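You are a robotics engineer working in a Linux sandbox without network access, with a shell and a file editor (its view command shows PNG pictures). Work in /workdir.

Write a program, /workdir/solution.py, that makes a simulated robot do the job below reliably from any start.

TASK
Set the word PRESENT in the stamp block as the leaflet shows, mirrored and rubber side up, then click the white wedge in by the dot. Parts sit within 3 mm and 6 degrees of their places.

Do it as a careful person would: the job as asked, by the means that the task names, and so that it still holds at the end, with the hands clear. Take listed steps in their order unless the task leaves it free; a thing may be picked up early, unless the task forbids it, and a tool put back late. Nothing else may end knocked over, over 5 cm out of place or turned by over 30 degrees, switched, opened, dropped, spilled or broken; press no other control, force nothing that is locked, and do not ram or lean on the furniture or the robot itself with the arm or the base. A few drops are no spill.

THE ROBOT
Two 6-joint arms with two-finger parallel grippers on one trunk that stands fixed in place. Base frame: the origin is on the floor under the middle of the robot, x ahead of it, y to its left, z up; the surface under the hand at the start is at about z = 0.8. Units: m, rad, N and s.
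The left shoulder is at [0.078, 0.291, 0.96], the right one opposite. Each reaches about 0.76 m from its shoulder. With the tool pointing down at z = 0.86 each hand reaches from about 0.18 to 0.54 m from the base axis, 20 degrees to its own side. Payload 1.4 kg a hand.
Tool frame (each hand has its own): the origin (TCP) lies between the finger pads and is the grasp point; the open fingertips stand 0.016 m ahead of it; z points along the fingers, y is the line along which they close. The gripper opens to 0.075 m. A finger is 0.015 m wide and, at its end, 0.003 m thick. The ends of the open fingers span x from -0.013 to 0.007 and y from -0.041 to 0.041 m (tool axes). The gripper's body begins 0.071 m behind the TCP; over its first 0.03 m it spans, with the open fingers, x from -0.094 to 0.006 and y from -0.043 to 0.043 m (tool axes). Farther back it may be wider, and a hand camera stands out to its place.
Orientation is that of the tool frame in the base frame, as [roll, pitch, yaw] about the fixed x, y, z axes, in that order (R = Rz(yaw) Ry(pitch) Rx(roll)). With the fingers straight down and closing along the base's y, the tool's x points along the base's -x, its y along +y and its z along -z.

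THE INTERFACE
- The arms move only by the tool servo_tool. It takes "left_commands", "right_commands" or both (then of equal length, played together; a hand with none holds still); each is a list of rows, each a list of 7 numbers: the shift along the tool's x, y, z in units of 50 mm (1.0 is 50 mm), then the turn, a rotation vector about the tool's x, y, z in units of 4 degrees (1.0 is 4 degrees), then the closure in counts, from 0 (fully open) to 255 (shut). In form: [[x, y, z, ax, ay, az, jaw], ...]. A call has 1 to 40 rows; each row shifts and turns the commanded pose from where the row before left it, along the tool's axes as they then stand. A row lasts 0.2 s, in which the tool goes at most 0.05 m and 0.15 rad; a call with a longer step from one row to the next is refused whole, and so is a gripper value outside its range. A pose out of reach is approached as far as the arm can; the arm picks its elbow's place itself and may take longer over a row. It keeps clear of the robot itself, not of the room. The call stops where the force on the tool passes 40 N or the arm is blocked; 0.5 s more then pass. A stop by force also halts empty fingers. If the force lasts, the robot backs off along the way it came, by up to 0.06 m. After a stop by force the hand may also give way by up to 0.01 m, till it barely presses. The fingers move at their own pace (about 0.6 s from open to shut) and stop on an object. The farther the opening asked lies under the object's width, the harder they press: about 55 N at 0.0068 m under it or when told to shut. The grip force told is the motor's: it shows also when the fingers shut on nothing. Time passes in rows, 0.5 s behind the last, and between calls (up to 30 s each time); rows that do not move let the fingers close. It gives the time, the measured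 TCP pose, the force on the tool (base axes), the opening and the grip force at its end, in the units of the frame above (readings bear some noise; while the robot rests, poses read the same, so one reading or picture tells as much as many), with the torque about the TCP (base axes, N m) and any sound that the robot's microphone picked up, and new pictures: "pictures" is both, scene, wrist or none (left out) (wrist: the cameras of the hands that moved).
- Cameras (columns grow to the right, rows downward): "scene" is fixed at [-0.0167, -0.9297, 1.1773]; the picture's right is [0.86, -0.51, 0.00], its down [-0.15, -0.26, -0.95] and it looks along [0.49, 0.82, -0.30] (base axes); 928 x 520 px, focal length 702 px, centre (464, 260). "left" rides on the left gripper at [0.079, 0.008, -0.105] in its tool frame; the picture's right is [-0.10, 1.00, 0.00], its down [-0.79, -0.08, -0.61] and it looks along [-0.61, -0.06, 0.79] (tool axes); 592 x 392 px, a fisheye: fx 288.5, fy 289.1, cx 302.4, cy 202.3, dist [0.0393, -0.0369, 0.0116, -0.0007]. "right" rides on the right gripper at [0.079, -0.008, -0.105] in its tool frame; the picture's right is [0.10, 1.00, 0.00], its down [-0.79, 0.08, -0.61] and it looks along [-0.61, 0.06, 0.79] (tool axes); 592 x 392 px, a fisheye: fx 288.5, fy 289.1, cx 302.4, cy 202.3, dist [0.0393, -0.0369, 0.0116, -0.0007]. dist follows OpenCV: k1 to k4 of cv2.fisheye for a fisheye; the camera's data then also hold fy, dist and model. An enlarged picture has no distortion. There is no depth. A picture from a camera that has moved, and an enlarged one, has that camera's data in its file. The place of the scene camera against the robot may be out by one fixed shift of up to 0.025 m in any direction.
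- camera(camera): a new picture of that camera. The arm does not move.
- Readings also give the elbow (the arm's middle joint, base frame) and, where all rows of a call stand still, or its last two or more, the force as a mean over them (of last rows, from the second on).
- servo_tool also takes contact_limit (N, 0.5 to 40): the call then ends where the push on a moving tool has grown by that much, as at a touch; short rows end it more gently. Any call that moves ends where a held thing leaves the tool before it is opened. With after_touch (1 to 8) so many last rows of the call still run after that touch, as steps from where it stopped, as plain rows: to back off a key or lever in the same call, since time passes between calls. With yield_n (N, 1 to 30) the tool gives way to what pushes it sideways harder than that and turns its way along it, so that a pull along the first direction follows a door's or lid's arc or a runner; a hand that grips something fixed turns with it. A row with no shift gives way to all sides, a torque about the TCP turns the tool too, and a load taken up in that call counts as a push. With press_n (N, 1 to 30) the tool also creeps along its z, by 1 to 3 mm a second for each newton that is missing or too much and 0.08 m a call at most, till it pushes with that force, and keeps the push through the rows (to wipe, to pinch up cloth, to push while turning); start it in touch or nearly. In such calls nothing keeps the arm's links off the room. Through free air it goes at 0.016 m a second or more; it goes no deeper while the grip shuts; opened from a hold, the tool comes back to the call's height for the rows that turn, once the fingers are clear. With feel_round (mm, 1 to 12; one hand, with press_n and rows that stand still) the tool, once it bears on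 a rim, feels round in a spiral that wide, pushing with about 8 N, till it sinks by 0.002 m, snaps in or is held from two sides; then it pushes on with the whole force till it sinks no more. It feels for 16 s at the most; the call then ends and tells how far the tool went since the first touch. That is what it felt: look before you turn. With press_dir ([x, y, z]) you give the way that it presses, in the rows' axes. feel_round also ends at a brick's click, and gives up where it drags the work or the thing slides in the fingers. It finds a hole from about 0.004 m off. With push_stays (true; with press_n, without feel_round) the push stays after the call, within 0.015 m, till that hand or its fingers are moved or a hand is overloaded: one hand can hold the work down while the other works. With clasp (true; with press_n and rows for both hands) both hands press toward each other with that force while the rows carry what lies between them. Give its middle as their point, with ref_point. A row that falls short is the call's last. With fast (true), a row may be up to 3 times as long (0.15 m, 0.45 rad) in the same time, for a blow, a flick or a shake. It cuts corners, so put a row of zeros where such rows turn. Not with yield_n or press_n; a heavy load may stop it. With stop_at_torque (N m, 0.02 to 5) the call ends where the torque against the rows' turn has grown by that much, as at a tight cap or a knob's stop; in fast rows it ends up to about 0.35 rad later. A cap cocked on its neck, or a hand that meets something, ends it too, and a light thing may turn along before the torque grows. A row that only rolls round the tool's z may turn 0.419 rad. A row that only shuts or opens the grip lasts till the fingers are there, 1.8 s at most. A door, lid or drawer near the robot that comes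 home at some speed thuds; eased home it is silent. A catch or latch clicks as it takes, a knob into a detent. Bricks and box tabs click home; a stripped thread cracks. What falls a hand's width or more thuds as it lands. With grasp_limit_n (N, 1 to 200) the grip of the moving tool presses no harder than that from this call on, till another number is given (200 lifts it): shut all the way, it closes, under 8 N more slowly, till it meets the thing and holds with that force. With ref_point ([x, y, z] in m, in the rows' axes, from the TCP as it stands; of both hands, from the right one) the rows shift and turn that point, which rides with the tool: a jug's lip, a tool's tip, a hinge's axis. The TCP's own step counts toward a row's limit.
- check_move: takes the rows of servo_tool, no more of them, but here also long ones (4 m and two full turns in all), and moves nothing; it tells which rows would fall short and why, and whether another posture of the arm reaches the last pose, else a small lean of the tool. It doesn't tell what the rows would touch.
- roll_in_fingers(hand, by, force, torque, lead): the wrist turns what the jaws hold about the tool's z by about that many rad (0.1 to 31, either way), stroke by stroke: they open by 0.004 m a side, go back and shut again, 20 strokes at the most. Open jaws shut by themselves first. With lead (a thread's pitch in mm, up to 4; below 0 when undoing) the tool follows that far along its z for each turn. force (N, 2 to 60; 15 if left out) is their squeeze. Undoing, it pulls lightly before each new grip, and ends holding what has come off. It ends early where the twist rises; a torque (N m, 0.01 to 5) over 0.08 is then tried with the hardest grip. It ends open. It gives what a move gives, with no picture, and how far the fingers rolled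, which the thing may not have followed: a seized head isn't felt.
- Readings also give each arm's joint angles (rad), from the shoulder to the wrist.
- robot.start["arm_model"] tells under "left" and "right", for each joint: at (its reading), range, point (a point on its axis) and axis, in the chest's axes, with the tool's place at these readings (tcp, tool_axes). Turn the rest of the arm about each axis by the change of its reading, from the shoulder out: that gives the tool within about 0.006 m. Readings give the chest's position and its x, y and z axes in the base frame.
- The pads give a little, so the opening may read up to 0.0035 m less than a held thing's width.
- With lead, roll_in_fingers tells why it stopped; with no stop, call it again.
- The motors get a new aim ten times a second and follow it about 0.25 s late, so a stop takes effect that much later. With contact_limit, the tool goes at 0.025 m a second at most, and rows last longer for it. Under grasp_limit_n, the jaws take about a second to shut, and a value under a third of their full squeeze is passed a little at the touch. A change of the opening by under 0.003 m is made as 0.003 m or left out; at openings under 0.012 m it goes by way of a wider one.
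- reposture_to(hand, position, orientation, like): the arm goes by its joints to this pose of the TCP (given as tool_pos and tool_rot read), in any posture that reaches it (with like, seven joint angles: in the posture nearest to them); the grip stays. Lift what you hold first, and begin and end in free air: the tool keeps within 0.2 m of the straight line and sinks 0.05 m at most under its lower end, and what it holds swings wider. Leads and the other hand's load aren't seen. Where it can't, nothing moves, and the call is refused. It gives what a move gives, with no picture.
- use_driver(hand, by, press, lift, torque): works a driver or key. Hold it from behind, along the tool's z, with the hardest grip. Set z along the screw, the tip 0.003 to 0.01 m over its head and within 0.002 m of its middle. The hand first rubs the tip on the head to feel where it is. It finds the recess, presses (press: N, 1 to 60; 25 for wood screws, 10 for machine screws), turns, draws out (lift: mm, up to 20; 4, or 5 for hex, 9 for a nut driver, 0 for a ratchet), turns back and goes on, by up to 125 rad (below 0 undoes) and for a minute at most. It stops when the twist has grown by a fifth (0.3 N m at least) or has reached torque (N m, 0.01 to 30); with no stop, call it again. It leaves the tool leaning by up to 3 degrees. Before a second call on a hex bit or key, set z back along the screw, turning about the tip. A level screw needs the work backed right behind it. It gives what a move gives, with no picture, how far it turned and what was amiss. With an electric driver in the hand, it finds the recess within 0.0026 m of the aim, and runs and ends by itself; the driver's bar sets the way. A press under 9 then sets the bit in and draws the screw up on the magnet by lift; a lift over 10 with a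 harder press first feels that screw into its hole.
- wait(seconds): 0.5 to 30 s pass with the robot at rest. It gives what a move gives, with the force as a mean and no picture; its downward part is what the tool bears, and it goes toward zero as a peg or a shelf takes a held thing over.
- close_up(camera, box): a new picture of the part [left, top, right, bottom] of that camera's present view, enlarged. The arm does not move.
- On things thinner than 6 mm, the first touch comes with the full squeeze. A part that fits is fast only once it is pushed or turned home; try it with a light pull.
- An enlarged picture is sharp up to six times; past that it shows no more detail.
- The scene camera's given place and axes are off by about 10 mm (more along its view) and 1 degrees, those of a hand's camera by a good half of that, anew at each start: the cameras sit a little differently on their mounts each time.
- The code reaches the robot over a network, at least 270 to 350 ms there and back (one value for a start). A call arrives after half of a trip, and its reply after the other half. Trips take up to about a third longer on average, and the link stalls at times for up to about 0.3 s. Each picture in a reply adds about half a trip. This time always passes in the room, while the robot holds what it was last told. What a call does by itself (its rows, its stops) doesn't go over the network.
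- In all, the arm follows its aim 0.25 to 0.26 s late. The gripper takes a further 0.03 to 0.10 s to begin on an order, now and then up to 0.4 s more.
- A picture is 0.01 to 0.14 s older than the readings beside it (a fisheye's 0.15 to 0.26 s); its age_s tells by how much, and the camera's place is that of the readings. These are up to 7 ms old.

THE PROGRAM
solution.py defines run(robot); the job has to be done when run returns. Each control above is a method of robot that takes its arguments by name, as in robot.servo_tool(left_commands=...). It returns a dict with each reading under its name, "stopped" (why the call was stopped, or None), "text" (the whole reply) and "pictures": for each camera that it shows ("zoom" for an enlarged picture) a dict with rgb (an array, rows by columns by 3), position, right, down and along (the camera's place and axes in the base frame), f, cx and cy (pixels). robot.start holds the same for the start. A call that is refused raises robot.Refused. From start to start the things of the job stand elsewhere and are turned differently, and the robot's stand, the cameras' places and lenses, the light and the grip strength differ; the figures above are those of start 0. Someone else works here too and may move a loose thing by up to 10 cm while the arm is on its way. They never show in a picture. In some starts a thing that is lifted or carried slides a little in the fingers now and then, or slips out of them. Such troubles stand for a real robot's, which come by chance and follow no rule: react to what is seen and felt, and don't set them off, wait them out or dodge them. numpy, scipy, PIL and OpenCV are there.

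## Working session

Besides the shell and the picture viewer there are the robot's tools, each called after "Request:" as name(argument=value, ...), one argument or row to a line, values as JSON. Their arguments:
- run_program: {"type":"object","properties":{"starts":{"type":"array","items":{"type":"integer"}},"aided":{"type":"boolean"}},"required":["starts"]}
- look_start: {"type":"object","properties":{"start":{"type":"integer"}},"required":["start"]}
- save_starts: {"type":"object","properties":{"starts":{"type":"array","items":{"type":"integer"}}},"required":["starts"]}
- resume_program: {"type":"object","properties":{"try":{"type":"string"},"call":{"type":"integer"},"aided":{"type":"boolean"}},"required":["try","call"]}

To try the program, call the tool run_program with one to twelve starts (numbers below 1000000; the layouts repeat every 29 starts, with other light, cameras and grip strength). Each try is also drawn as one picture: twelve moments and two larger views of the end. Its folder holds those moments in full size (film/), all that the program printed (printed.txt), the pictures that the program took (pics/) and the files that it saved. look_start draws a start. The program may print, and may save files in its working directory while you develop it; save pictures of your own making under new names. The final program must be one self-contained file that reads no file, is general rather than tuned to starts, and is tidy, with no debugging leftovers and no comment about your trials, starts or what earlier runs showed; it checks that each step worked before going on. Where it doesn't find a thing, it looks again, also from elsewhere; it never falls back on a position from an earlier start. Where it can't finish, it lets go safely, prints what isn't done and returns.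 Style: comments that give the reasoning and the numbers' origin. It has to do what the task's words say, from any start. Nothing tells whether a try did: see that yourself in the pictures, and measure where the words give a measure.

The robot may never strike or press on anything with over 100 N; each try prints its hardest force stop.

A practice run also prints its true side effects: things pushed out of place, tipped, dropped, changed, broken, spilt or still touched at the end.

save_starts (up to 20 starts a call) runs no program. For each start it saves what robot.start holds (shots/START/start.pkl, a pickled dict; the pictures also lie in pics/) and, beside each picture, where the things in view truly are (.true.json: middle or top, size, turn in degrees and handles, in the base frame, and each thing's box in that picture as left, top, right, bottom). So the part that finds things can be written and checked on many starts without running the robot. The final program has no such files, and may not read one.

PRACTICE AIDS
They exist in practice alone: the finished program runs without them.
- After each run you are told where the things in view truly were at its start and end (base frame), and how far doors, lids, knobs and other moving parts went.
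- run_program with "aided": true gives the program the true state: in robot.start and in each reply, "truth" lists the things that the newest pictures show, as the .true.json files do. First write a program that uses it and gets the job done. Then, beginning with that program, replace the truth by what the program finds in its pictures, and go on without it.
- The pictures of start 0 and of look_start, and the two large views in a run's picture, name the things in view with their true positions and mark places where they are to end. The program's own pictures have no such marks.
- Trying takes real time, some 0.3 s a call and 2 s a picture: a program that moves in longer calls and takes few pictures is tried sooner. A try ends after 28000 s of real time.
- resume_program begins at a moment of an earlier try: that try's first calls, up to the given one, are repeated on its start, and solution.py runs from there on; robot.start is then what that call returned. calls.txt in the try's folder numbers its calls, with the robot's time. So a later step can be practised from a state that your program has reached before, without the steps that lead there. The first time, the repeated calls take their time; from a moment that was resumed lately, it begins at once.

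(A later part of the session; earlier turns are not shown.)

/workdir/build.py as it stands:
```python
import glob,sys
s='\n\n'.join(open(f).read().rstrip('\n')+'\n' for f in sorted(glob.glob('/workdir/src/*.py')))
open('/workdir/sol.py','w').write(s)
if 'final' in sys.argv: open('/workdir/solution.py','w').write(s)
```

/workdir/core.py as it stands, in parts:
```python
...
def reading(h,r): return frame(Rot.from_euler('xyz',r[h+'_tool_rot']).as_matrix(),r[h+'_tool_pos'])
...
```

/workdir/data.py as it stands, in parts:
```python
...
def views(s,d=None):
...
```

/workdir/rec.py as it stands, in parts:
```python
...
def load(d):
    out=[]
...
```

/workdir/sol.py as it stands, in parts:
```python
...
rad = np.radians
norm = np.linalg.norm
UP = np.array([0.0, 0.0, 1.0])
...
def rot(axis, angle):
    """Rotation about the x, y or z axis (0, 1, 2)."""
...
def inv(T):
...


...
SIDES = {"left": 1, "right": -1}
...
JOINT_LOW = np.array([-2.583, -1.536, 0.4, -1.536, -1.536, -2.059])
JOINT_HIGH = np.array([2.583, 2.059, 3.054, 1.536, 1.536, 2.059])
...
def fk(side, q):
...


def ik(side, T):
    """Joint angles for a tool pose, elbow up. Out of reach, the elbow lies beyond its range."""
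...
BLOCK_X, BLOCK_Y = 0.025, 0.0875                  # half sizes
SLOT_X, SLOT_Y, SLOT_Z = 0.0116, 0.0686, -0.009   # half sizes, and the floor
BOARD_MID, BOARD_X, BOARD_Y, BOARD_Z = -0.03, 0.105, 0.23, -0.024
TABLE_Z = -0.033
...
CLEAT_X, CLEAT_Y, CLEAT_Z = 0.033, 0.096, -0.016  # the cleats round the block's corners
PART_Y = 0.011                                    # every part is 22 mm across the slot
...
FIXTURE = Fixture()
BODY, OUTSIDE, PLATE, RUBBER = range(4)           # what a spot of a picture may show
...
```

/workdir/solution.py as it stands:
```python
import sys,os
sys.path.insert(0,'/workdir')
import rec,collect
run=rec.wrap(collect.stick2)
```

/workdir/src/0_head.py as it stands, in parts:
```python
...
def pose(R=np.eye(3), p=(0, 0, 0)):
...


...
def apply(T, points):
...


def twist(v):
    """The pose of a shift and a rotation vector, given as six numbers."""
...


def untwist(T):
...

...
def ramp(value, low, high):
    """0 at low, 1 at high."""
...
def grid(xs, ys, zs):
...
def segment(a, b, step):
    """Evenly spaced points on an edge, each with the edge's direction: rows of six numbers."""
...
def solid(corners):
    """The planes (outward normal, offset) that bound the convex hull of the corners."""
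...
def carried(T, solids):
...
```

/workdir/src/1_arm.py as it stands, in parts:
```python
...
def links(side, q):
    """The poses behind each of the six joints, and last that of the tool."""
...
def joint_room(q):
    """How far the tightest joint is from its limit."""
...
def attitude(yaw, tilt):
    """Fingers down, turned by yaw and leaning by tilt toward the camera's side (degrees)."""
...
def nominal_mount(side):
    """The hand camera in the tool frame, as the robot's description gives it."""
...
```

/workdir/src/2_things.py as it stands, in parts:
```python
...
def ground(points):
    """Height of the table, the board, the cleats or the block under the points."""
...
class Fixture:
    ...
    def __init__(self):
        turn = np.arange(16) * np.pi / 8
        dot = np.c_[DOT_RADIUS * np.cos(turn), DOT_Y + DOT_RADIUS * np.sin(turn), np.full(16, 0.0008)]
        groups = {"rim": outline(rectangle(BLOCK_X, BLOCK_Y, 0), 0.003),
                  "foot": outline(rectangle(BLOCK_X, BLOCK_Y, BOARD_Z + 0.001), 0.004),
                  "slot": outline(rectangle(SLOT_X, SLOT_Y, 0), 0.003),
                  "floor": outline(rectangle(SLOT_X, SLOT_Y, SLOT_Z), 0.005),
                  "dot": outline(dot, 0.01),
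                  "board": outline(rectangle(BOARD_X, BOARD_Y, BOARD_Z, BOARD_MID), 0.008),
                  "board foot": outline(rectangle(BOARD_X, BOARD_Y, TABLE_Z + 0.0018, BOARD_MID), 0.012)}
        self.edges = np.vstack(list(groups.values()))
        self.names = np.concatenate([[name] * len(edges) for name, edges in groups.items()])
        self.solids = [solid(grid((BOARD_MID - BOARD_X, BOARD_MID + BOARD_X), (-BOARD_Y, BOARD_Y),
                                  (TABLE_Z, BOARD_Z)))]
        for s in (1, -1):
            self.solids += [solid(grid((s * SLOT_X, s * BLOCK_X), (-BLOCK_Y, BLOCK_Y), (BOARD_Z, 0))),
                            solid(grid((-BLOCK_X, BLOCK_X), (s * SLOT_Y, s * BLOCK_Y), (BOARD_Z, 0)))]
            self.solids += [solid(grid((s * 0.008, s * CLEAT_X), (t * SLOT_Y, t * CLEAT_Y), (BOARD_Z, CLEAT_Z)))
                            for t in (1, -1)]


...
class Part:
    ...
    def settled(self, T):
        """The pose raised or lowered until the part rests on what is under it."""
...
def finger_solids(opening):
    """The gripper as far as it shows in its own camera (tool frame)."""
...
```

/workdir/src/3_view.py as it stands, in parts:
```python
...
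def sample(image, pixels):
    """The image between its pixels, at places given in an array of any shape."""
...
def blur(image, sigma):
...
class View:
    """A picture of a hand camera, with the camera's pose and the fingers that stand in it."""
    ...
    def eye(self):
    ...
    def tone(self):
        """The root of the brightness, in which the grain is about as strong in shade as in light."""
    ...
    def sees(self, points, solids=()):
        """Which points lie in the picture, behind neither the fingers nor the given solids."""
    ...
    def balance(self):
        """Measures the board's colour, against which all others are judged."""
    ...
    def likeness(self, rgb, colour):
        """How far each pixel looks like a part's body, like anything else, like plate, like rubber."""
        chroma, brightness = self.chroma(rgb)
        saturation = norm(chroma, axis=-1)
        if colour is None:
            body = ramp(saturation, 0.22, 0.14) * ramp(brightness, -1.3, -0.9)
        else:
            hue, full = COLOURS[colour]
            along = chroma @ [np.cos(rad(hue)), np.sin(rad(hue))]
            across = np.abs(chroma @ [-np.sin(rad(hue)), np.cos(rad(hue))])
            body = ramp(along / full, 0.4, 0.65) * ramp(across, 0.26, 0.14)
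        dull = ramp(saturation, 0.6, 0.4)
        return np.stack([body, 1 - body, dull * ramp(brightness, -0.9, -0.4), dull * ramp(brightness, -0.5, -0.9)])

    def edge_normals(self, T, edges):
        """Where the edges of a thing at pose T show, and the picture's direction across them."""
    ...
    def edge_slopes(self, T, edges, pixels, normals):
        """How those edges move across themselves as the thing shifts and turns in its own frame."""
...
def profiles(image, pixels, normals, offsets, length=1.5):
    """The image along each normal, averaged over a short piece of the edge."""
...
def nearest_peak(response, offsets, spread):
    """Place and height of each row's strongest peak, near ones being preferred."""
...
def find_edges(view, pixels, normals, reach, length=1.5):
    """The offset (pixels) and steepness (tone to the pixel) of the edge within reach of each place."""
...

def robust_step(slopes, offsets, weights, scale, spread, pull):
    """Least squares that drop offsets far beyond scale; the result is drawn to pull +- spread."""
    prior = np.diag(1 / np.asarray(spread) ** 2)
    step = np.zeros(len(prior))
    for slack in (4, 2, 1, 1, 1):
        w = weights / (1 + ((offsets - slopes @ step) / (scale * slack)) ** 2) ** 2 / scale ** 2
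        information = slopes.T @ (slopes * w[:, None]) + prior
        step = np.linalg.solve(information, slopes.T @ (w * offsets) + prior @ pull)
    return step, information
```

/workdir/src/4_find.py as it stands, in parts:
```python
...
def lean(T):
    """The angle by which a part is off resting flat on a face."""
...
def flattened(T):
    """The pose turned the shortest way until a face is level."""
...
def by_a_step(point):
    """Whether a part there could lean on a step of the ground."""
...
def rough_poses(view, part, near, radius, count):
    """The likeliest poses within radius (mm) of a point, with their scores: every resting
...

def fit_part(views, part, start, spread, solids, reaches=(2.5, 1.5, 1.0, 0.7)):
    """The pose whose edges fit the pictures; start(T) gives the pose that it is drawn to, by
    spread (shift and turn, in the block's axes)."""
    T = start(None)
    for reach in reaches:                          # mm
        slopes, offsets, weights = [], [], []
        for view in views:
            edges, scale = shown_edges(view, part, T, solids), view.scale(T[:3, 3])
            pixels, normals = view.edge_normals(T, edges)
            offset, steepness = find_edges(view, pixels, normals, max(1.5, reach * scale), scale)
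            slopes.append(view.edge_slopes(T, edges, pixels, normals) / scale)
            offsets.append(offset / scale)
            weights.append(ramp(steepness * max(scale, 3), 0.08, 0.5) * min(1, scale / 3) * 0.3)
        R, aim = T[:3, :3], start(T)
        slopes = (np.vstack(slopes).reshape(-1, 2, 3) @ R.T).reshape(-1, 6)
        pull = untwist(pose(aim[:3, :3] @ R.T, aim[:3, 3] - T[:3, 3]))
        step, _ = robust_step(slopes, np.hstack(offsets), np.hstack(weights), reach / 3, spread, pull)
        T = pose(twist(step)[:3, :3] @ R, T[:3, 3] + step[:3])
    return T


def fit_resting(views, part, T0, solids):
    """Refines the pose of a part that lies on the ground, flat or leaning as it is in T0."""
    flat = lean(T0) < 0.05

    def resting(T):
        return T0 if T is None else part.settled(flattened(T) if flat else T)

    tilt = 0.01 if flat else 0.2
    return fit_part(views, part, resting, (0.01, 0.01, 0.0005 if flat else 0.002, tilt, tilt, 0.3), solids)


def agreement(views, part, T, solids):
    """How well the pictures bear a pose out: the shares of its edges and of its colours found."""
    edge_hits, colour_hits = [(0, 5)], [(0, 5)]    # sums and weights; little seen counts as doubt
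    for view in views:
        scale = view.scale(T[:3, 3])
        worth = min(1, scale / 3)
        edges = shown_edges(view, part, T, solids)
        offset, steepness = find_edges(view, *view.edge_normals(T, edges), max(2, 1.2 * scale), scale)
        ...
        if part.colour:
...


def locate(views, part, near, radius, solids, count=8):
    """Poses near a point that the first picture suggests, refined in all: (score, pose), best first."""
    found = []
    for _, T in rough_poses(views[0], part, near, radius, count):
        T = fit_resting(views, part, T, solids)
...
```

View /workdir/m1.png

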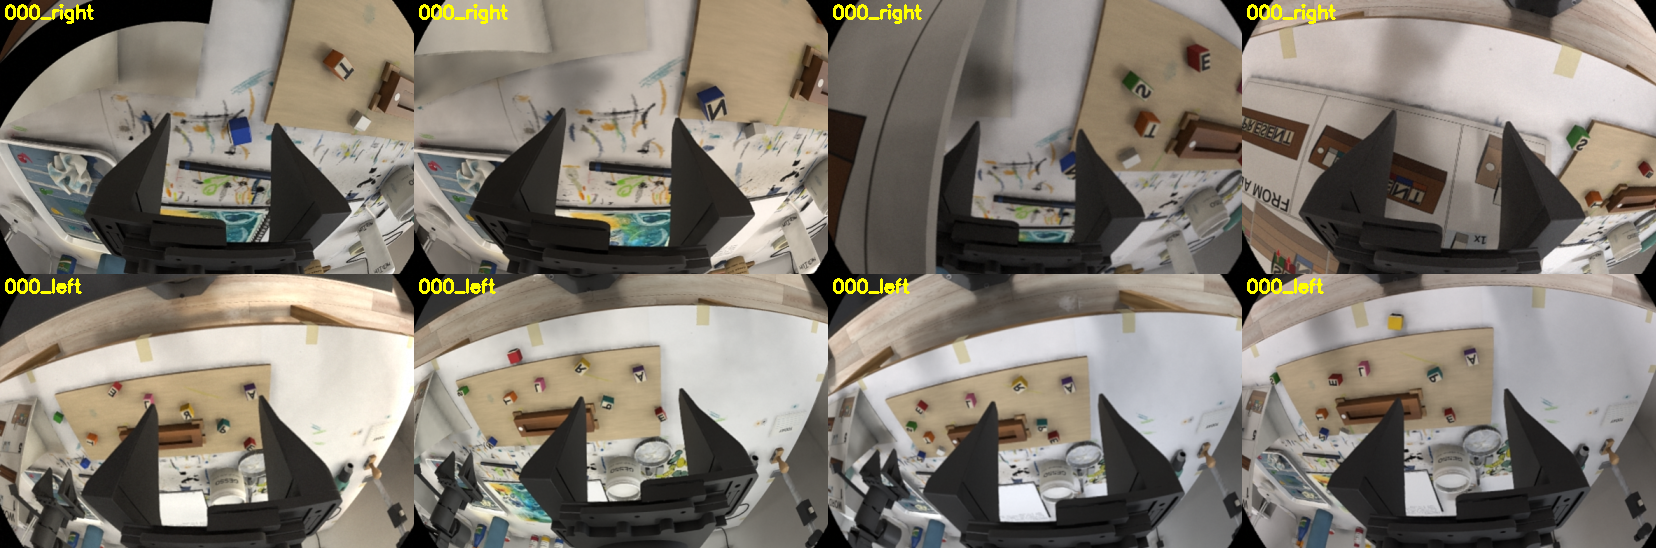

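```bash
cd /workdir
python3 - <<'E'
s=open('/workdir/src/3_view.py').read()
a=s.index('def robust_step')
s=s[:a]+'''def robust_step(slopes, offsets, weights, scale, prior, pull):
    """Least squares that drop offsets far beyond scale; prior (information) draws the step to pull."""
    step = np.zeros(len(prior))
    for slack in (4, 2, 1, 1, 1):
        w = weights / (1 + ((offsets - slopes @ step) / (scale * slack)) ** 2) ** 2 / scale ** 2
        information = slopes.T @ (slopes * w[:, None]) + prior
        step = np.linalg.solve(information, slopes.T @ (w * offsets) + prior @ pull)
    return step, information


def firmness(spread, axes=np.eye(3)):
    """The information of a shift and a turn that are known to these spreads along the given axes."""
    both = np.kron(np.eye(2), axes)
    return both @ np.diag(1 / np.asarray(spread) ** 2) @ both.T
'''
open('/workdir/src/3_view.py','w').write(s)
s=open('/workdir/src/4_find.py').read()
s=s.replace('''def fit_part(views, part, start, spread, solids, reaches=(2.5, 1.5, 1.0, 0.7)):
    """The pose whose edges fit the pictures; start(T) gives the pose that it is drawn to, by
    spread (shift and turn, in the block's axes)."""
    T = start(None)
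    for reach in reaches:                          # mm''','''def fit_part(views, part, T, rule, prior, solids):
    """The pose near T whose edges fit the pictures, drawn by prior to the pose that rule(T) gives."""
    for reach in (2.5, 1.5, 1.0, 0.7):             # mm''').replace('T[:3, :3], start(T)','T[:3, :3], rule(T)').replace('reach / 3, spread, pull','reach / 3, prior, pull')
a=s.index('def fit_resting'); b=s.index('def agreement')
s=s[:a]+'''def fit_resting(views, part, T, solids):
    """Refines the pose of a part that lies on the ground, flat or leaning as it is in T."""
    if lean(T) > 0.05:
        T = fit_part(views, part, T, part.settled, firmness((0.01, 0.01, 0.004, 0.2, 0.2, 0.3)), solids)
    if lean(T) <= 0.05:
        T = fit_part(views, part, T, lambda A: part.settled(flattened(A)),
                     firmness((0.01, 0.01, 0.0005, 0.01, 0.01, 0.3)), solids)
    return T


'''+s[b:]
s=s.replace("edge_hits, colour_hits = [(0, 5)], [(0, 5)]    # sums and weights; little seen counts as doubt","""# Sums and weights. The weights start above zero, so a pose that explains more counts for more.
    edge_hits, colour_hits = [(0, 15)], [(0, 4)]""")
s=s.replace("""def locate(views, part, near, radius, solids, count=8):""","""def locate(views, part, near, radius, solids):""").replace("rough_poses(views[0], part, near, radius, count):","rough_poses(views[0], part, near, radius, 16 if by_a_step(near) else 7):")
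open('/workdir/src/4_find.py','w').write(s)
s=open('/workdir/src/3_view.py').read()
s=s.replace("body = ramp(saturation, 0.22, 0.14) * ramp(brightness, -1.3, -0.9)","""# The wedge is paler than the board, though its shaded sides take on the board's tint.
            body = np.maximum(ramp(saturation, 0.22, 0.14), ramp(saturation, 0.45, 0.35) * ramp(brightness, -0.15, -0.3))
            body *= ramp(brightness, -1.3, -0.9)""")
open('/workdir/src/3_view.py','w').write(s)
E
cat > src/5_scene.py <<'E'
# ---------------------------------------------------------------------------------------------
# Finding the fingers, the block, the leaflet and the loose parts
# ---------------------------------------------------------------------------------------------

# A finger's outline as its camera sees it (tool frame, y from the finger's inner face): down the
# outer front edge, across the tip and back up the inner rear edge.
FINGER_OUTLINE = np.array([[7.6, 20.3, -45], [6.5, 7.6, -11.7], [6.0, 3.0, 16], [6.0, 0.4, 16],
                           [-6.7, 0.4, 16.3], [-31.5, 0.4, -18]]) / 1000


def fit_mount(picture, side, opening):
    """The camera's true pose in the tool frame, from the open fingers' outlines; None if unclear."""
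    corners = FINGER_OUTLINE + [0, opening / 2, 0]
    edges = np.vstack([segment(a, b, 0.002) for a, b in zip(corners, corners[1:])])
    edges = np.vstack([edges, edges * [1, -1, 1, -1, 1, -1]])
    view = View(picture, nominal_mount(side), [])
    light = view.tone.mean(2)
    pixels, normals = view.edge_normals(np.eye(4), edges)
    inward = view.pixels(np.c_[np.full(len(edges), -0.005), np.sign(edges[:, 1]) * (opening / 2 + 0.006),
                               np.full(len(edges), -0.02)]) - pixels
    outward = -np.sign(np.median((inward * normals).sum(1)))
    # The mount may be out by some 5 mm, and by more along the view: try all shifts to 3 times that.
    shifts = grid(np.arange(-14, 15), np.arange(-14, 15), np.arange(-24, 25, 3)) / 1000 @ view.pose[:3, :3].T
    places, beside = view.pixels(edges[::3, :3] + shifts[:, None]), 1.5 * outward * normals[::3]
    contrast = (sample(light, places + beside) - sample(light, places - beside)).clip(-1, 3).mean(1)
    T = pose(p=shifts[contrast.argmax()])
    for reach in (3, 2, 1.5, 1.5):
        pixels, normals = view.edge_normals(T, edges)
        offsets = np.arange(-reach - 1, reach + 1.1, 0.25)
        rise = np.gradient(profiles(light, pixels, normals, offsets), axis=1) * 4 * outward
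        offset, steepness = nearest_peak(rise, offsets, reach)
        slopes = view.edge_slopes(T, edges, pixels, normals)
        step, _ = robust_step(slopes, offset, 0.3 * ramp(steepness, 0.1, 1), reach / 5,
                              firmness([0.02] * 3 + [0.01] * 3), untwist(inv(T)))
        T = T @ twist(step)
    fitting = (np.abs(offset - slopes @ step) < 0.5) & (steepness > 0.3)
    return inv(T) @ view.pose if fitting.mean() > 0.65 else None


def plan_view(view, xs, ys, z):
    """The picture laid onto a level plane, rows along x: its points, colours and what is seen."""
    points = grid(xs, ys, [z])
    shape = (len(xs), len(ys))
    return (points.reshape(shape + (3,)), sample(view.rgb, view.pixels(points)).reshape(shape + (3,)),
            view.sees(points).reshape(shape))


def guess_block(view):
    """Likely poses of the block in a view posed in the base frame: a reddish bar on a yellowish board."""
    cell = 0.004
    points, rgb, seen = plan_view(view, np.arange(0.15, 0.85, cell), np.arange(-0.55, 0.55, cell), 0.8 - TABLE_Z - 0.01)
    logs = np.log(rgb + 6)
    red = (logs[..., 0] - logs[..., 1]).clip(0, 0.45)
    yellow = (logs[..., 0] - logs[..., 2]).clip(0, 0.45)
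    red, yellow = (np.where(seen, m, m[seen].mean()).astype(np.float32) for m in (red, yellow))
    found = []
    for yaw in rad(np.arange(-30, 31, 6)):
        x, y, _ = (grid(np.arange(-45, 46), np.arange(-72, 73), [0]) * cell @ rot(2, yaw)).T.reshape(3, 91, 145)
        score = 0
        for image, outside in ((red, np.maximum(np.abs(x) - BLOCK_X, np.abs(y) - BLOCK_Y)),
                               (yellow, np.maximum(np.abs(x - BOARD_MID) - BOARD_X, np.abs(y) - BOARD_Y))):
            inner, ring = outside < 0, (outside > 0.005) & (outside < 0.035)
            score = score + cv2.filter2D(image, -1, (inner / inner.sum() - ring / ring.sum()).astype(np.float32))
        best = np.unravel_index(score.argmax(), score.shape)
        found.append((score[best], pose(rot(2, yaw), points[best] + 0.01 * UP)))
    return [T for _, T in sorted(found, key=lambda pair: -pair[0])[:3]]


def fit_fixture(view, covariance, solids, rough):
    """How the block and board seem displaced in a view, the covariance of that, and the share of
    their edges that fit. If rough, their colours first draw the fit in from 30 pixels away."""
    T, prior = np.eye(4), np.linalg.inv(covariance)
    logs = np.log(view.tone ** 2 + 4)
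    red, yellow = (logs[..., 0] - logs[..., 1]).clip(0, 0.45), (logs[..., 0] - logs[..., 2]).clip(-0.1, 0.4)
    for reach in (30, 24, 16, 10) * rough + (6, 4, 3, 3):
        moved = carried(T, FIXTURE.solids + solids)
        ok = view.sees(apply(T, FIXTURE.edges[:, :3]), moved)
        if reach > 6:                              # only where the block and the board end
            far = (np.cross(FIXTURE.edges[:, 3:], UP) * (view.eye - FIXTURE.edges[:, :3])).sum(1) < 0
            ok &= np.isin(FIXTURE.names, ("foot", "board foot")) | np.isin(FIXTURE.names, ("rim", "board")) & far
        if ok.sum() < 30:
            return np.eye(4), covariance, 0.0
        edges = FIXTURE.edges[ok]
        pixels, normals = view.edge_normals(T, edges)
        if reach > 6:
            offsets = np.arange(-reach - 5.0, reach + 5.5)
            of_board = np.isin(FIXTURE.names[ok], ("board", "board foot"))[:, None]
            sums = np.where(of_board, *(profiles(m, pixels, normals, offsets) for m in (yellow, red))).cumsum(1)
            rise = (sums[:, :-10] + sums[:, 10:] - 2 * sums[:, 5:-5]) / 5
            offset, height = nearest_peak(rise, offsets[5:-5] + 0.5, reach)
            weights, scale = ramp(height, 0, 0.12) ** 2, reach / 6
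        else:
            offset, steepness = find_edges(view, pixels, normals, reach)
            weights, scale = ramp(steepness, 0, 0.6) ** 2, reach / 4
        slopes = view.edge_slopes(T, edges, pixels, normals)
        # Neighbouring points of an edge err alike, so five count as one.
        step, information = robust_step(slopes, offset, weights / 5, scale, prior, untwist(inv(T)))
        T = T @ twist(step)
    return T, np.linalg.inv(information), np.mean((np.abs(offset - slopes @ step) < 1) & (weights > 0.1))


# The leaflet's stand (origin in the middle of its foot): a sheet that leans back by 30 degrees.
LEAFLET_FOOT, LEAFLET_TOP, LEAFLET_BACK, LEAFLET_HALF = (-0.099, 0.0), (0.055, 0.267), 0.097, 0.21
# Its brown drawings of the block, as corners in mm: to the left of its middle, and up the sheet.
LEAFLET_DRAWINGS = [[(192, 212), (102, 201), (105, 173), (194, 187)], [(87, 200), (-203, 200), (-203, 152), (87, 160)],
                    [(197, 77), (118, 69), (124, 17), (197, 26)], [(88, 103), (-48, 87), (-45, 45), (90, 63)],
                    [(-62, 88), (-199, 88), (-199, 49), (-62, 49)]]


def find_leaflet(views):
    """The pose of the leaflet's stand beside the board, and how well its drawings match."""
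    across, up, _ = grid(np.arange(-200, 201, 12), np.arange(8, 240, 12), [0]).T
    brown = np.array([any(cv2.pointPolygonTest(np.float32(d), (a, u), False) > 0 for d in LEAFLET_DRAWINGS)
                      for a, u in zip(across, up)]) * 1.0
    sheet = np.c_[LEAFLET_FOOT[0] + up / 2000, across / 1000, 0.002 + up / 1000 * np.cos(rad(30))]
    centre = np.array([-0.04, -0.5, 0.0])
    for span in ((0.13, 0.12, 0.27), (0.02, 0.02, 0.05)):
        places = centre + grid(*(np.linspace(-s, s, 13) for s in span))
        poses = pose(rot(2, places[:, 2]), np.c_[places[:, :2], np.full(len(places), TABLE_Z)])
        points = apply(poses, sheet)
        match = 0
        for view in views:
            pixels = view.pixels(points)
            chroma, brightness = view.chroma(sample(blur(view.rgb, 1.5), pixels))
            height, width = view.rgb.shape[:2]
            seen = (brightness > -1.3) & (np.abs(pixels - [width / 2, height / 2]) < [width / 2, height / 2]).all(-1)
            looks_brown = ramp(chroma[..., 0], 0.06, 0.18)
            match = match + (seen * (looks_brown - 0.3) * (brown - brown.mean())).mean(1) / brown.var()
        centre = places[match.argmax()]
    return poses[match.argmax()], match.max()


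def colour_spots(view, colours):
    """For each colour, the places on or round the board where the picture shows a patch of it
    that is about as large as a part. The wedge (None) stands out only against the board."""
    cell = 0.002
    points, rgb, seen = plan_view(view, np.arange(-0.26, 0.2, cell), np.arange(-0.36, 0.36, cell), -0.016)
    found = {}
    for colour in colours:
        patch = view.likeness(rgb, colour)[BODY] * seen
        if colour is None:
            behind = view.eye + (points - view.eye) * (BOARD_Z - view.eye[2]) / (-0.016 - view.eye[2])
            patch *= (ground(behind) > TABLE_Z) * (norm(view.chroma(rgb)[0], axis=-1) < 0.2)
            patch = cv2.morphologyEx(patch, cv2.MORPH_OPEN, np.ones((3, 3)))
        amount = blur(patch, 0.008 / cell)
        peaks = (amount == cv2.dilate(amount, np.ones((11, 11)))) & (amount > 0.1)
        found[colour] = points[peaks][np.argsort(-amount[peaks])[:5]]
    return found
E
cat > src/6_room.py <<'E'
# ---------------------------------------------------------------------------------------------
# What the arms must keep clear of
# ---------------------------------------------------------------------------------------------

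TIP = grid((0.006, -0.0065), (0, 0.003), [0.016])  # a fingertip's corners; y from its inner face


def hand_balls(opening):
    """Balls (x, y, z, radius) in the tool frame that stand for the gripper and its camera. Away
    from the fingertips the radius includes room for a degree or two of error."""
    balls = []
    # Sections of a finger: z, rear x, thickness, radius.
    for z, back, thick, radius in ((0.016, -0.0065, 0.003, 0), (0.008, -0.012, 0.0045, 0), (0, -0.018, 0.006, 0),
                                   (-0.012, -0.027, 0.008, 0.001), (-0.026, -0.041, 0.013, 0.002),
                                   (-0.04, -0.057, 0.019, 0.003), (-0.051, -0.09, 0.022, 0.003)):
        xs = np.linspace(back, 0.006, 2 + int((0.006 - back) / 0.016))
        for s in (1, -1):
            balls += [(x, s * (opening / 2 + thick), z, radius) for x in xs]
            balls += [(x, s * opening / 2, z, radius) for x in (xs[0], xs[-1])]
    balls += [(*p, 0.005) for p in grid((-0.092, -0.06, -0.028, 0.004), (-0.045, -0.022, 0, 0.022, 0.045), [-0.068])]
    balls += [(*p, 0.008) for p in grid((-0.09, -0.044, 0.002), (-0.042, 0.042), [-0.09])]
    balls += [(x, y, z, 0.005) for x, z in ((0.099, -0.114), (0.082, -0.13), (0.086, -0.1)) for y in (-0.017, 0.017)]
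    balls += [(x, 0, -0.116, 0.012) for x in (0.015, 0.04, 0.065)]
    balls += [(-0.044, 0, z, 0.038) for z in (-0.11, -0.14, -0.17)]
    return np.array(balls)


# Balls on the forearm and on the wrist's first link, by their place in the chain of links().
ARM_BALLS = {2: np.array([(x, 0, 0.06, 0.045) for x in (0.05, 0.1, 0.15, 0.2, 0.245)]),
             3: np.array([(0.035, 0, 0.04, 0.04), (0.074, 0, 0.06, 0.043), (0.074, 0, 0.0, 0.035)])}


class Room:
    """The surroundings as convex solids."""

    def __init__(self, parts, leaflet, parked):
        """parts: those that stand in the way; parked: the other hand's tool pose."""
        things = [grid((BOARD_MID - BOARD_X, BOARD_MID + BOARD_X), (-BOARD_Y, BOARD_Y), (-0.1, BOARD_Z)),
                  grid((-BLOCK_X, BLOCK_X), (-BLOCK_Y, BLOCK_Y), (-0.1, 0)),
                  # The painter's things behind the board: pens and a lid close by, then a jar, then bottles.
                  grid((0.145, 0.5), (-0.6, 0.6), (-0.1, TABLE_Z + 0.02)),
                  grid((0.086, 0.5), (0.165, 0.26), (-0.1, TABLE_Z + 0.016)),
                  grid((0.135, 0.5), (0.08, 0.2), (-0.1, TABLE_Z + 0.09)),
                  grid((0.24, 0.5), (-0.6, 0.6), (-0.1, 0.25)),
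                  apply(parked, grid((-0.11, 0.11), (-0.07, 0.07), (-0.3, 0.03)))]
        things += [grid((-CLEAT_X, CLEAT_X), (s * SLOT_Y, s * CLEAT_Y), (-0.1, CLEAT_Z)) for s in (1, -1)]
        # A stamp's rubber is narrower than its body, so its box ends at the plate.
        things += [apply(part.pose, grid((-1, 1), (-1, 1), (-1, 0.9)) * part.half) for part in parts]
        profile = (LEAFLET_FOOT, LEAFLET_TOP, (LEAFLET_BACK, 0.0))
        self.leaflet = apply(leaflet, [(x, s * (LEAFLET_HALF + 0.004), z) for x, z in profile for s in (1, -1)])
        self.things = [(corners.min(0) - 0.06, corners.max(0) + 0.06, solid(corners).astype(np.float32))
                       for corners in things + [self.leaflet]]

    def gaps(self, points):
        """The distance of each point from the nearest solid, or less; exact enough within 6 cm."""
        flat = points.reshape(-1, 3).astype(np.float32)
        x, y, z = np.ascontiguousarray(flat.T)
        gaps = np.minimum(z - TABLE_Z, 0.06)
        for low, high, planes in self.things:
            near = np.flatnonzero((x > low[0]) & (x < high[0]) & (y > low[1]) & (y < high[1]) & (z < high[2]))
            gaps[near] = np.minimum(gaps[near], (planes[:, :3] @ flat[near].T + planes[:, 3:]).max(0))
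        return gaps.reshape(points.shape[:-1])
E
cat > src/7_hand.py <<'E'
# ---------------------------------------------------------------------------------------------
# One arm with its gripper and camera
# ---------------------------------------------------------------------------------------------

class Setback(Exception):
    """A step did not work out; the job looks again and goes on from what it finds."""


FULL_OPENING = 0.075
# A moving joint trails its command by its friction. Measured in slow steps (rad): the middle of
# that band, and its half width.
LAG_MIDDLE = np.array([0, -0.003, -0.0015, 0, 0, 0])
LAG = np.array([0.005, 0.017, 0.004, 0.0065, 0.008, 0.0065])
# How far the readings may be out before any picture: each joint's zero, the arm's base against
# the block, and a rest at the tool that changes with the posture.
ERROR_SPREAD = np.r_[[0.035] * 6, [0.012] * 3, 0.01, 0.01, 0.04, [0.0015] * 3, [0.007] * 3]


class Hand:
    """Moves one arm, and learns from its pictures where that arm truly is."""

    def __init__(self, robot, side):
        self.robot, self.side = robot, side
        self.mount = nominal_mount(side)
        self.base = np.eye(4)                      # the base frame in the block's, once that is found
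        self.errors, self.covariance = np.zeros(18), np.diag(ERROR_SPREAD ** 2)
        self.read(robot.start)
        self.aim = self.command = self.pictured = self.joints
        self.heading = np.zeros(6)                 # to which side of its friction band each joint leans
        self.in_step = False                       # whether command is what the robot aims at
        self.jaw = FULL_OPENING
        self.load = None                           # the held part, and its pose in the tool frame
        self.home = ik(side, pose(attitude(0, 8), (0.24, 0.33 * SIDES[side], 1.03)))

    # ----- Where the arm is

    def read(self, reply):
        self.reply = reply
        turn = Rotation.from_euler("xyz", reply[f"{self.side}_tool_rot"]).as_matrix()
        self.reading = pose(turn, reply[f"{self.side}_tool_pos"])
        self.joints = ik(self.side, self.reading)
        self.opening = reply[f"{self.side}_opening"]

    def tool_at(self, q, errors=None):
        errors = self.errors if errors is None else errors
        return twist(errors[..., 6:12]) @ self.base @ fk(self.side, q + errors[..., :6]) @ twist(errors[..., 12:])

    @property
    def tool(self):
        return self.tool_at(self.joints)

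    def solve(self, T):
        """The joint readings at which the tool truly stands at T."""
        base = twist(self.errors[6:12]) @ self.base
        return ik(self.side, inv(base) @ T @ inv(twist(self.errors[12:]))) - self.errors[:6]

    def clearances(self, q, room, opening, load=None):
        """The gap between the room and each ball of the arm, the hand and its load."""
        chain = links(self.side, q + self.errors[:6])
        base = twist(self.errors[6:12]) @ self.base
        balls = hand_balls(opening)
        if load:
            corners = grid((-1, 0, 1), (-1, 0, 1), (-1, 1)) * load[0].half
            balls = np.vstack([balls, np.c_[apply(load[1], corners), np.zeros(len(corners))]])
        groups = [(self.tool_at(q), balls)] + [(base @ chain[k], group) for k, group in ARM_BALLS.items()]
        points = np.concatenate([apply(T, group[:, :3]) for T, group in groups], -2)
        return room.gaps(points) - np.concatenate([group[:, 3] for _, group in groups])

    def strain(self, T, room, opening, lift=0.03):
        """A cost of tool poses: nil with room all round, infinite where the arm cannot stand or
        cannot rise straight up by lift."""
        q = self.solve(T)
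        slack = np.minimum(joint_room(q), joint_room(self.solve(pose(p=lift * UP) @ T)))
        cost = np.full(len(T), np.inf)
        # 0.05 rad leave room for the friction band and for small corrections.
        ok = np.flatnonzero(slack > 0.05)
        for chunk in np.array_split(ok, len(ok) // 1500 + 1) if len(ok) else []:
            gaps = self.clearances(q[chunk], room, opening)
            cost[chunk] = np.where(gaps.min(1) > 0.001, 0.25 * (ramp(gaps, 0.008, 0) ** 2).sum(1), np.inf)
        return cost + ramp(slack, 0.2, 0.05) ** 2

    # ----- Seeing

    def view_of(self, picture):
        fingers = carried(inv(self.mount), finger_solids(self.opening))
        return View(picture, self.tool @ self.mount, fingers)

    def picture(self):
        return self.robot.camera(camera=self.side)["pictures"][self.side]

    def look(self, solids):
        """A new picture, placed by the block and board in it."""
        view = self.view_of(self.picture())
        self.place(view, solids)
        return view

    def place(self, view, solids):
        """Fits a view to the block and lets a Kalman filter put the misfit down to the arm's errors."""
        kept = np.r_[np.ones(12), [np.exp(-norm(self.joints - self.pictured) / 0.5) * 0.9] * 6]
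        self.errors = self.errors * kept
        self.covariance = self.covariance * np.outer(kept, kept) + np.diag((1 - kept ** 2) * ERROR_SPREAD ** 2)
        self.pictured = self.joints
        view.pose = self.tool @ self.mount
        slopes = untwist(self.tool_at(self.joints, self.errors + 1e-5 * np.eye(18)) @ inv(self.tool)).T * 1e5
        before = slopes @ self.covariance @ slopes.T
        unsure = np.trace(before[:3, :3]) > 0.008 ** 2
        for rough in (True,) if unsure else (False, True):
            shift, after, share = fit_fixture(view, before, solids, rough)
            if share > 0.68:
                gain = self.covariance @ slopes.T @ np.linalg.inv(before)
                self.errors = self.errors + gain @ untwist(inv(shift))
                self.covariance = self.covariance - gain @ (before - after) @ gain.T
                view.pose = inv(shift) @ view.pose
                break
        view.balance()
        log("  place", self.side, "share %.2f" % share, "rough" * rough, (untwist(inv(self.tool) @ shift @ self.tool) * 1e3).round(1))
        return share > 0.68

    def enlarge(self, view, point, size):
        """A close-up of size (m) across round a point of the view just taken."""
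        half = int(np.clip(view.scale(point) * size * 500, 48, 190))
        limit = np.array(view.rgb.shape[1::-1]) - half
        x, y = np.clip(view.pixels(point), half, limit).astype(int).tolist()
        reply = self.robot.close_up(camera=self.side, box=[x - half, y - half, x + half, y + half])
        zoom = View(reply["pictures"]["zoom"], view.pose, view.fingers)
        zoom.board_colour = view.board_colour
        return zoom

    # ----- Moving

    def rows(self, commands):
        T = fk(self.side, np.vstack([self.command, commands]))
        steps = untwist(inv(T[:-1]) @ T[1:])
        jaw = round(255 * (1 - self.jaw / FULL_OPENING))
        return np.c_[steps[:, :3] / 0.05, np.degrees(steps[:, 3:]) / 4, np.full(len(steps), jaw)].tolist()

    def send(self, commands, **options):
        """Plays joint commands, a row each. A stop ends it with a Setback."""
        for first in range(0, len(commands), 40):
            batch = commands[first:first + 40]
            self.read(self.robot.servo_tool(**{f"{self.side}_commands": self.rows(batch)}, **options))
            self.command = batch[-1]
            if self.reply["stopped"]:
                self.rest()
                raise Setback(f"the {self.side} arm stopped: {self.reply['stopped']}")

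    def rest(self):
        """After the robot has moved by its own rules, its aim is only known to be near the reading."""
        self.aim = self.command = self.joints
        self.heading, self.in_step = np.zeros(6), False

    def get_in_step(self):
        """Rows are relative, so in free air the aim is set anew by an absolute move on the spot."""
        q = np.clip(self.command, JOINT_LOW + 0.02, JOINT_HIGH - 0.02)
        T = fk(self.side, q)
        try:
            self.read(self.robot.reposture_to(
                hand=self.side, position=T[:3, 3].tolist(), like=self.reply[f"{self.side}_joint angles"],
                orientation=Rotation.from_matrix(T[:3, :3]).as_euler("xyz").tolist()))
            self.command, self.in_step = q, True
        except self.robot.Refused:
            pass

    def between(self, a, b, step):
        """Joint angles from a (left out) to b, at most step and 0.13 rad apart at the tool."""
        T = fk(self.side, np.linspace(a, b, 9))
        moves = untwist(inv(T[:-1]) @ T[1:])
        count = 8 * max(norm(moves[:, :3], axis=1).max() / step, norm(moves[:, 3:], axis=1).max() / 0.13)
        return np.linspace(a, b, int(count) + 2)[1:]

    def follow(self, path, step=0.04, trim=0.0):
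        """Goes through joint readings, each command leading its joint by the friction band."""
        commands, start = [self.command], self.joints
        for q in path:
            self.heading = np.clip(self.heading + (q - start) / 0.004, -1, 1)
            lead = LAG_MIDDLE + LAG * self.heading + trim
            commands.extend(self.between(commands[-1], np.clip(q + lead, JOINT_LOW + 0.015, JOINT_HIGH - 0.015), step))
            start = q
        self.aim = start
        self.send(commands[1:])

    def straight(self, T, step=0.012):
        """Moves the tool along a line to T."""
        start = self.tool
        move = untwist(inv(start) @ T)
        shares = np.linspace(0, 1, int(norm(move[:3]) / 0.012) + 2)[1:]
        path = self.solve(start @ twist(shares[:, None] * move))
        if joint_room(path).min() < -0.1:
            raise Setback("a pose is out of reach")
        self.follow(path, step)

    def settle(self, T, tolerance, point=(0, 0, 0.012), tries=5):
        """Corrects until a point of the tool is within tolerance (x, y, z) of its place at T."""
        q, trim = self.solve(T), np.zeros(6)
        for attempt in range(tries + 1):
            miss = apply(self.tool, [point])[0] - apply(T, [point])[0]
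            log("  settle", attempt, (miss * 1e3).round(1), ((q - self.joints) * 1e3).round())
            if (np.abs(miss) < tolerance).all() or attempt == tries:
                return miss
            # A joint that is still short of where it was heading has more friction than allowed for.
            short = q - self.joints
            trim = np.where(short * self.heading > 0, trim + 0.7 * short * (norm(q - self.aim) < 0.02), 0.5 * trim)
            self.follow([q], trim=trim.clip(-0.03, 0.03))

    def rise(self, height):
        """Goes straight up, as far as the joints allow."""
        path = self.solve(pose(p=np.linspace(0, height, 5)[1:, None] * UP) @ self.tool)
        path = path[path[:, 2] > 0.3]
        if len(path):
            self.follow(np.clip(path, JOINT_LOW + 0.02, JOINT_HIGH - 0.02), 0.015)

    def set_jaw(self, opening):
        self.jaw = min(opening, FULL_OPENING)
        self.send([self.command] * 2)

    def route(self, goal, room):
        """The shortest of some simple joint paths to the goal that keeps clear of the room."""
        start, opening = self.joints, max(self.opening, self.jaw)

        def raised(q, height):
            above = self.solve(pose(p=height * UP) @ self.tool_at(q))
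            return np.clip(above if above[2] > 0.3 else q, JOINT_LOW + 0.03, JOINT_HIGH - 0.03)

        def keeps_clear(a, b):
            qs = np.vstack([a, self.between(a, b, 0.012)])
            gaps = self.clearances(qs, room, opening, self.load)
            # 15 mm all round while travelling; near the ends, as much as there is there.
            tools = self.tool_at(qs)[:, :3, 3]
            needed = np.full(gaps.shape, 0.015)
            for place, there in ends:
                needed = np.minimum(needed, there - 0.003 + 0.2 * norm(tools - place, axis=1)[:, None])
            return (gaps > needed).all()

        ends = [(self.tool_at(q)[:3, 3], self.clearances(q, room, opening, self.load)) for q in (start, goal)]
        s = SIDES[self.side]
        middles = self.solve(pose(attitude(-25 * s, np.array([15, 25, 25, 25])),
                                  [(-0.1, 0.06 * s, 0.12), (-0.08, 0, 0.16), (-0.15, 0.02 * s, 0.2), (-0.04, -0.05 * s, 0.12)]))
        middles = [[]] + [[q] for q in middles if joint_room(q) > 0.03] + [[raised((start + goal) / 2, 0.06)]]
        heights = (0, 0.03, 0.07)
        paths = [[raised(start, up)] * (up > 0) + middle + [raised(goal, down)] * (down > 0) + [goal]
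                 for up, middle, down in product(heights, middles, heights)]
        known = {}
        for path in sorted(paths, key=lambda path: norm(np.diff([start] + path, axis=0), axis=1).sum()):
            for a, b in zip([start] + path, path):
                key = a.tobytes() + b.tobytes()
                if key not in known:
                    known[key] = keeps_clear(a, b)
                if not known[key]:
                    break
            else:
                return path
        raise Setback(f"the {self.side} arm has no free way")

    def travel(self, goal, room):
        if not self.in_step:
            self.get_in_step()
        self.follow(self.route(goal, room))
E
cat > src/8_plan.py <<'E'
# ---------------------------------------------------------------------------------------------
# Planning grasps
# ---------------------------------------------------------------------------------------------

GRASP_STEP = rad(5)
# The tool's orientation in a part's frame: the axis that it closes along, which way round, and
# its turn about that axis.
GRASPS = np.array([[rot(axis, np.arange(72) * GRASP_STEP) @ np.c_[np.cross(y, z), y, z]
                    for y in (np.eye(3)[axis], -np.eye(3)[axis]) for z in [np.eye(3)[axis - 1]]]
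                   for axis in range(3)]).reshape(-1, 3, 3)
GRASP_AXIS = np.repeat(np.arange(3), 144)
SPARE_OPENING = 0.016                              # 8 mm beside each finger on the way down
INSERT_DEPTH = 0.0065                              # deep enough for the slot to guide a part that is let go
INSERT_GAP = 0.005                                 # between a stamp going in and its neighbour


def tilt_of(R):
    """How far the fingers lean toward the camera's side, in degrees."""
    return np.degrees(np.arctan2(-R[..., 2, 0], -R[..., 2, 2]))


def usable(R):
    """Whether the tool may stand so by the table: beyond -40 degrees its heel touches, beyond 55
    its camera. Its fingers must also close about level."""
    return (np.abs(tilt_of(R) - 7.5) < 48) & (np.abs(R[..., 2, 1]) < 0.5)


def grasp_pose(part, T, R, width):
    """The tool's pose, with orientation R, that takes a part at T by its top 11 mm or so.
    Also gives how far the fingertips then reach below its top."""
    heights = apply(T, part.skin)[..., 2]
    top, bottom = heights.max(-1), heights.min(-1)
    tips = np.vstack([(TIP + [0, y, 0]) * [1, s, 1] for s in (1, -1) for y in (width / 2, (width + SPARE_OPENING) / 2)])
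    tool = pose(R, T[..., :3, 3] - R @ [-0.002, 0, 0.01])
    corners = apply(tool, tips)
    under = np.max([ground(corners + offset) for offset in grid((-0.002, 0.002), (-0.002, 0.002), [0])], 0)
    wanted = bottom + np.clip(top - bottom - 0.011, 0, 0.012)
    rise = np.maximum(wanted - corners[..., 2].min(-1), (under + 0.0035 - corners[..., 2]).max(-1))
    upward = UP - R[..., 1] * R[..., 2:, 1]        # within the plane between the fingers
    tool[..., :3, 3] += upward * (rise / upward[..., 2])[..., None]
    return tool, top - corners[..., 2].min(-1) - rise


def grasp_costs(hand, part, poses, room):
    """The cost of each of GRASPS for a part at each of the poses."""
    R = poses[:, None, :3, :3] @ GRASPS
    costs = np.full(R.shape[:2], np.inf)
    for axis in range(3):
        which, grasp = np.nonzero(usable(R) & (GRASP_AXIS == axis))
        if len(which):
            width = 2 * part.half[axis]
            tools, depth = grasp_pose(part, poses[which], R[which, grasp], width)
            costs[which, grasp] = (hand.strain(tools, room, width + SPARE_OPENING)
                                   + np.where(depth > 0.006, ramp(depth, 0.01, 0.006), np.inf)
                                   + 0.3 * ramp(np.abs(tilt_of(R[which, grasp])), 15, 50) ** 2
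                                   + 4 * np.abs(R[which, grasp, 2, 1]) + 0.5 * (axis == 2))
    return costs


def slot_poses(part, y):
    """The part's poses in the slot: letter upright as seen from the robot, and for a part that is
    alike either way also half turned."""
    yaws = rad([-90, 90][:1 + part.symmetric])
    return pose(rot(2, yaws), (0, y, part.half[2] - INSERT_DEPTH))


def insertion_strain(hand, tools, room):
    """The camera must see the slot from above, so leaning toward it costs."""
    return hand.strain(tools, room, 2 * PART_Y + 0.002, 0.035) + ramp(tilt_of(tools[:, :3, :3]), 15, 50)


def askew(part):
    """Turns about the closing axis, in grasp steps, from which a part let go still falls onto the
    face that was meant, and their costs. The wedge's foot is only 8 mm wide."""
    return [(0, 0.0), (1, 0.4), (-1, 0.4)] + [(2, 1.0), (-2, 1.0)] * bool(part.colour)


def free_places(room, count=7):
    """Well-spread places on the board with the most room round them."""
    points = grid(np.arange(-0.11, 0.051, 0.01), np.arange(-0.2, 0.201, 0.01), [BOARD_Z])
    ring = np.vstack([[0, 0, 0]] + [rot(2, np.arange(12) * np.pi / 6) @ [r, 0, 0] for r in (0.012, 0.026, 0.04, 0.055)])
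    blocked = room.gaps(points[:, None] + ring + 0.006 * UP) < 0.004
    radius = np.where(blocked, norm(ring, axis=1), 0.07).min(1) + 0.01 * (1 - blocked.mean(1))
    places = []
    while len(places) < count and radius.max() > 0.035:
        places.append(points[radius.argmax()])
        radius[norm(points - places[-1], axis=1) < 0.055] = 0
    return np.array(places).reshape(-1, 3)


class Plan:
    """The cheapest chain of grasps that takes a part from where it lies into the slot, by way of
    set-downs on free places of the board where one grasp does not do."""

    def __init__(self, hands, part, y, rooms, tried):
        self.part, self.goals = part, slot_poses(part, y)
        faces = [np.eye(3)]
        if part.pose[2, 2] < 0.8:                  # it needs turning over, maybe in two goes
            faces += [rot(1, np.pi / 2), rot(1, -np.pi / 2)] + [rot(0, np.pi / 2), rot(0, -np.pi / 2)] * bool(part.colour)
        if part.pose[2, 2] < -0.8:
            faces.append(rot(0, np.pi))
        turns = (rot(2, rad(np.arange(0, 360, 30)))[:, None] @ faces).reshape(-1, 3, 3)
        self.stops = part.settled(pose(turns, free_places(rooms[0])[:, None]).reshape(-1, 4, 4))

        take, put, insert = [], [], []
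        for hand, room in zip(hands, rooms):
            costs = grasp_costs(hand, part, np.concatenate([self.stops, part.pose[None]]), room)
            take.append(costs)
            by_turn = costs[:-1].reshape(len(self.stops), -1, 72)
            put.append(np.min([np.roll(by_turn, k, 2) + extra for k, extra in askew(part)], 0).reshape(costs[:-1].shape))
            insert.append(np.full(len(GRASPS), np.inf))
            for goal in self.goals:
                R = goal[:3, :3] @ GRASPS
                ok = usable(R) & (GRASP_AXIS == 1)
                stood = pose(goal[:3, :3], (-0.08, 0, BOARD_Z + part.half[2]))
                tools = goal @ inv(stood) @ grasp_pose(part, stood, R[ok], 2 * PART_Y)[0]
                insert[-1][ok] = np.minimum(insert[-1][ok], insertion_strain(hand, tools, room))
        take, put, insert = np.hstack(take), np.hstack(put), np.hstack(insert)

        # Each grasp costs 2. onward: the cost of going on with a grasp once the part is held in it.
        onward = insert
        for _ in range(4):
            self.remaining = 2 + (take[:-1] + onward).min(1)
            onward = np.minimum(insert, (put + self.remaining[:, None]).min(0))
        total = take[-1] + onward
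        for hand_index, grasp in tried:            # after a failure, prefer another way
            alike = np.einsum("gij,ij->g", part.pose[:3, :3] @ GRASPS, grasp) > 2.85
            total.reshape(len(hands), -1)[hand_index, alike] += 1.5
        self.cost = total.min()
        self.hand_index, self.grasp = divmod(total.argmin(), len(GRASPS))

    def destination(self, hand, held, room):
        """For the part as it truly sits in the hand: whether it can go into the slot, and the pose
        to bring it to."""
        tools = self.goals @ inv(held)
        across = abs(held[1, 1]) > 0.9             # held by the faces that meet the slot's walls
        direct = insertion_strain(hand, tools, room) if across else [np.inf]
        options = [(np.min(direct), True, self.goals[np.argmin(direct)])]
        for k, extra in askew(self.part):
            turned = inv(held)[:3, :3] @ rot(1, k * GRASP_STEP) @ held[:3, :3]
            poses = self.part.settled(self.stops @ pose(turned))
            tools = poses @ inv(held)
            ok = np.flatnonzero(usable(tools[:, :3, :3]) & np.isfinite(self.remaining))
            if len(ok):
                costs = hand.strain(tools[ok], room, hand.opening + 0.01) + extra + self.remaining[ok]
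                options.append((costs.min(), False, poses[ok[costs.argmin()]]))
        return min(options, key=lambda option: option[0])
E
python3 build.py; python3 u1.py z | cut -c1-120
```

```text
0 79 wedge  [ 0.9 -0.2 -0. ] tilt 90/90 dyaw -70.9 [0.703 0.867] 0.79 [0.68] 0.15s
0 83 wedge  [0.4 0.4 0. ] tilt 90/90 dyaw -68.9 [0.767 0.743] 0.75 [0.71] 0.14s
1 83 wedge BAD [ 2.  -2.2 -0.1] tilt 180/180 dyaw 0.4 [0.687 0.867] 0.78 [0.72] 0.13s
1 87 wedge BAD [ 2.  -0.6  0. ] tilt 180/180 dyaw 0.6 [0.688 0.853] 0.77 [0.71] 0.12s
2 29 E  [ 0.7 -1.3 -0.2] tilt 0/0 dyaw 0.4 [0.484 0.905] 0.69 [0.65] 0.14s
2 79 wedge  [-0.2 -0.1  0.7] tilt 101/104 dyaw -5.3 [0.657 0.855] 0.73 [0.67] 0.26s
2 83 wedge  [ 1.7 -0.3 -0.1] tilt 101/104 dyaw 1.4 [0.548 0.839] 0.66 [0.65] 0.26s
3 37 P  [-0.9  0.4  0.1] tilt 0/0 dyaw 0.3 [0.513 0.952] 0.73 [0.65] 0.14s
7 37 T  [-0.7  0.7  0. ] tilt 0/0 dyaw -0.7 [0.452 0.961] 0.71 [0.7] 0.13s
7 45 S  [-0.7  0.3  0.1] tilt 90/90 dyaw -0.5 [0.681 0.833] 0.76 [0.76] 0.13s
7 49 S  [-0.1 -1.5 -0.3] tilt 90/90 dyaw -1.0 [0.826 0.88 ] 0.85 [0.85] 0.13s
7 53 E BAD [-0.   2.1 -0. ] tilt 0/0 dyaw -0.3 [0.649 0.816] 0.73 [0.67] 0.33s
7 61 P BAD [ 0.7  2.  -0.2] tilt 0/0 dyaw -0.3 [0.661 0.939] 0.80 [0.65] 0.13s
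7 65 wedge BAD [ 2.6  0.9 -2.8] tilt 58/55 dyaw 0.3 [0.708 0.839] 0.74 [0.7] 0.25s
11 75 N BAD [ 2.1  0.2 -0.1] tilt 1/0 dyaw -0.5 [0.701 0.928] 0.81 [0.59] 0.16s
11 83 S BAD [ 0.5 -1.4 -0.2] tilt 0/0 dyaw 179.5 [0.585 0.91 ] 0.75 [0.74] 0.39s
11 87 wedge  [-0.8  1.  -0. ] tilt 90/90 dyaw -44.1 [0.674 0.837] 0.76 [0.71] 0.13s
17 29 E  [ 0.8  1.5 -0.3] tilt 0/0 dyaw -1.1 [0.687 0.899] 0.79 [0.76] 0.14s
17 75 N BAD [ 2.2  0.7 -4. ] tilt 180/21 dyaw 87.5 [0.449 0.761] 0.61 [0.6] 0.15s
17 79 N  [ 1.2  0.2 -0.9] tilt 21/21 dyaw 1.4 [0.586 0.907] 0.72 [0.64] 0.37s
17 87 S  [-0.4 -0.1 -0.1] tilt 0/0 dyaw -0.4 [0.802 0.951] 0.88 [0.85] 0.35s
17 91 wedge BAD [-1.6  0.4  1.6] tilt 125/125 dyaw 0.1 [0.786 0.833] 0.78 [0.77] 0.26s
17 95 wedge  [ 0.1 -0.3  0.2] tilt 124/125 dyaw 0.8 [0.794 0.848] 0.79 [0.71] 0.27s
```

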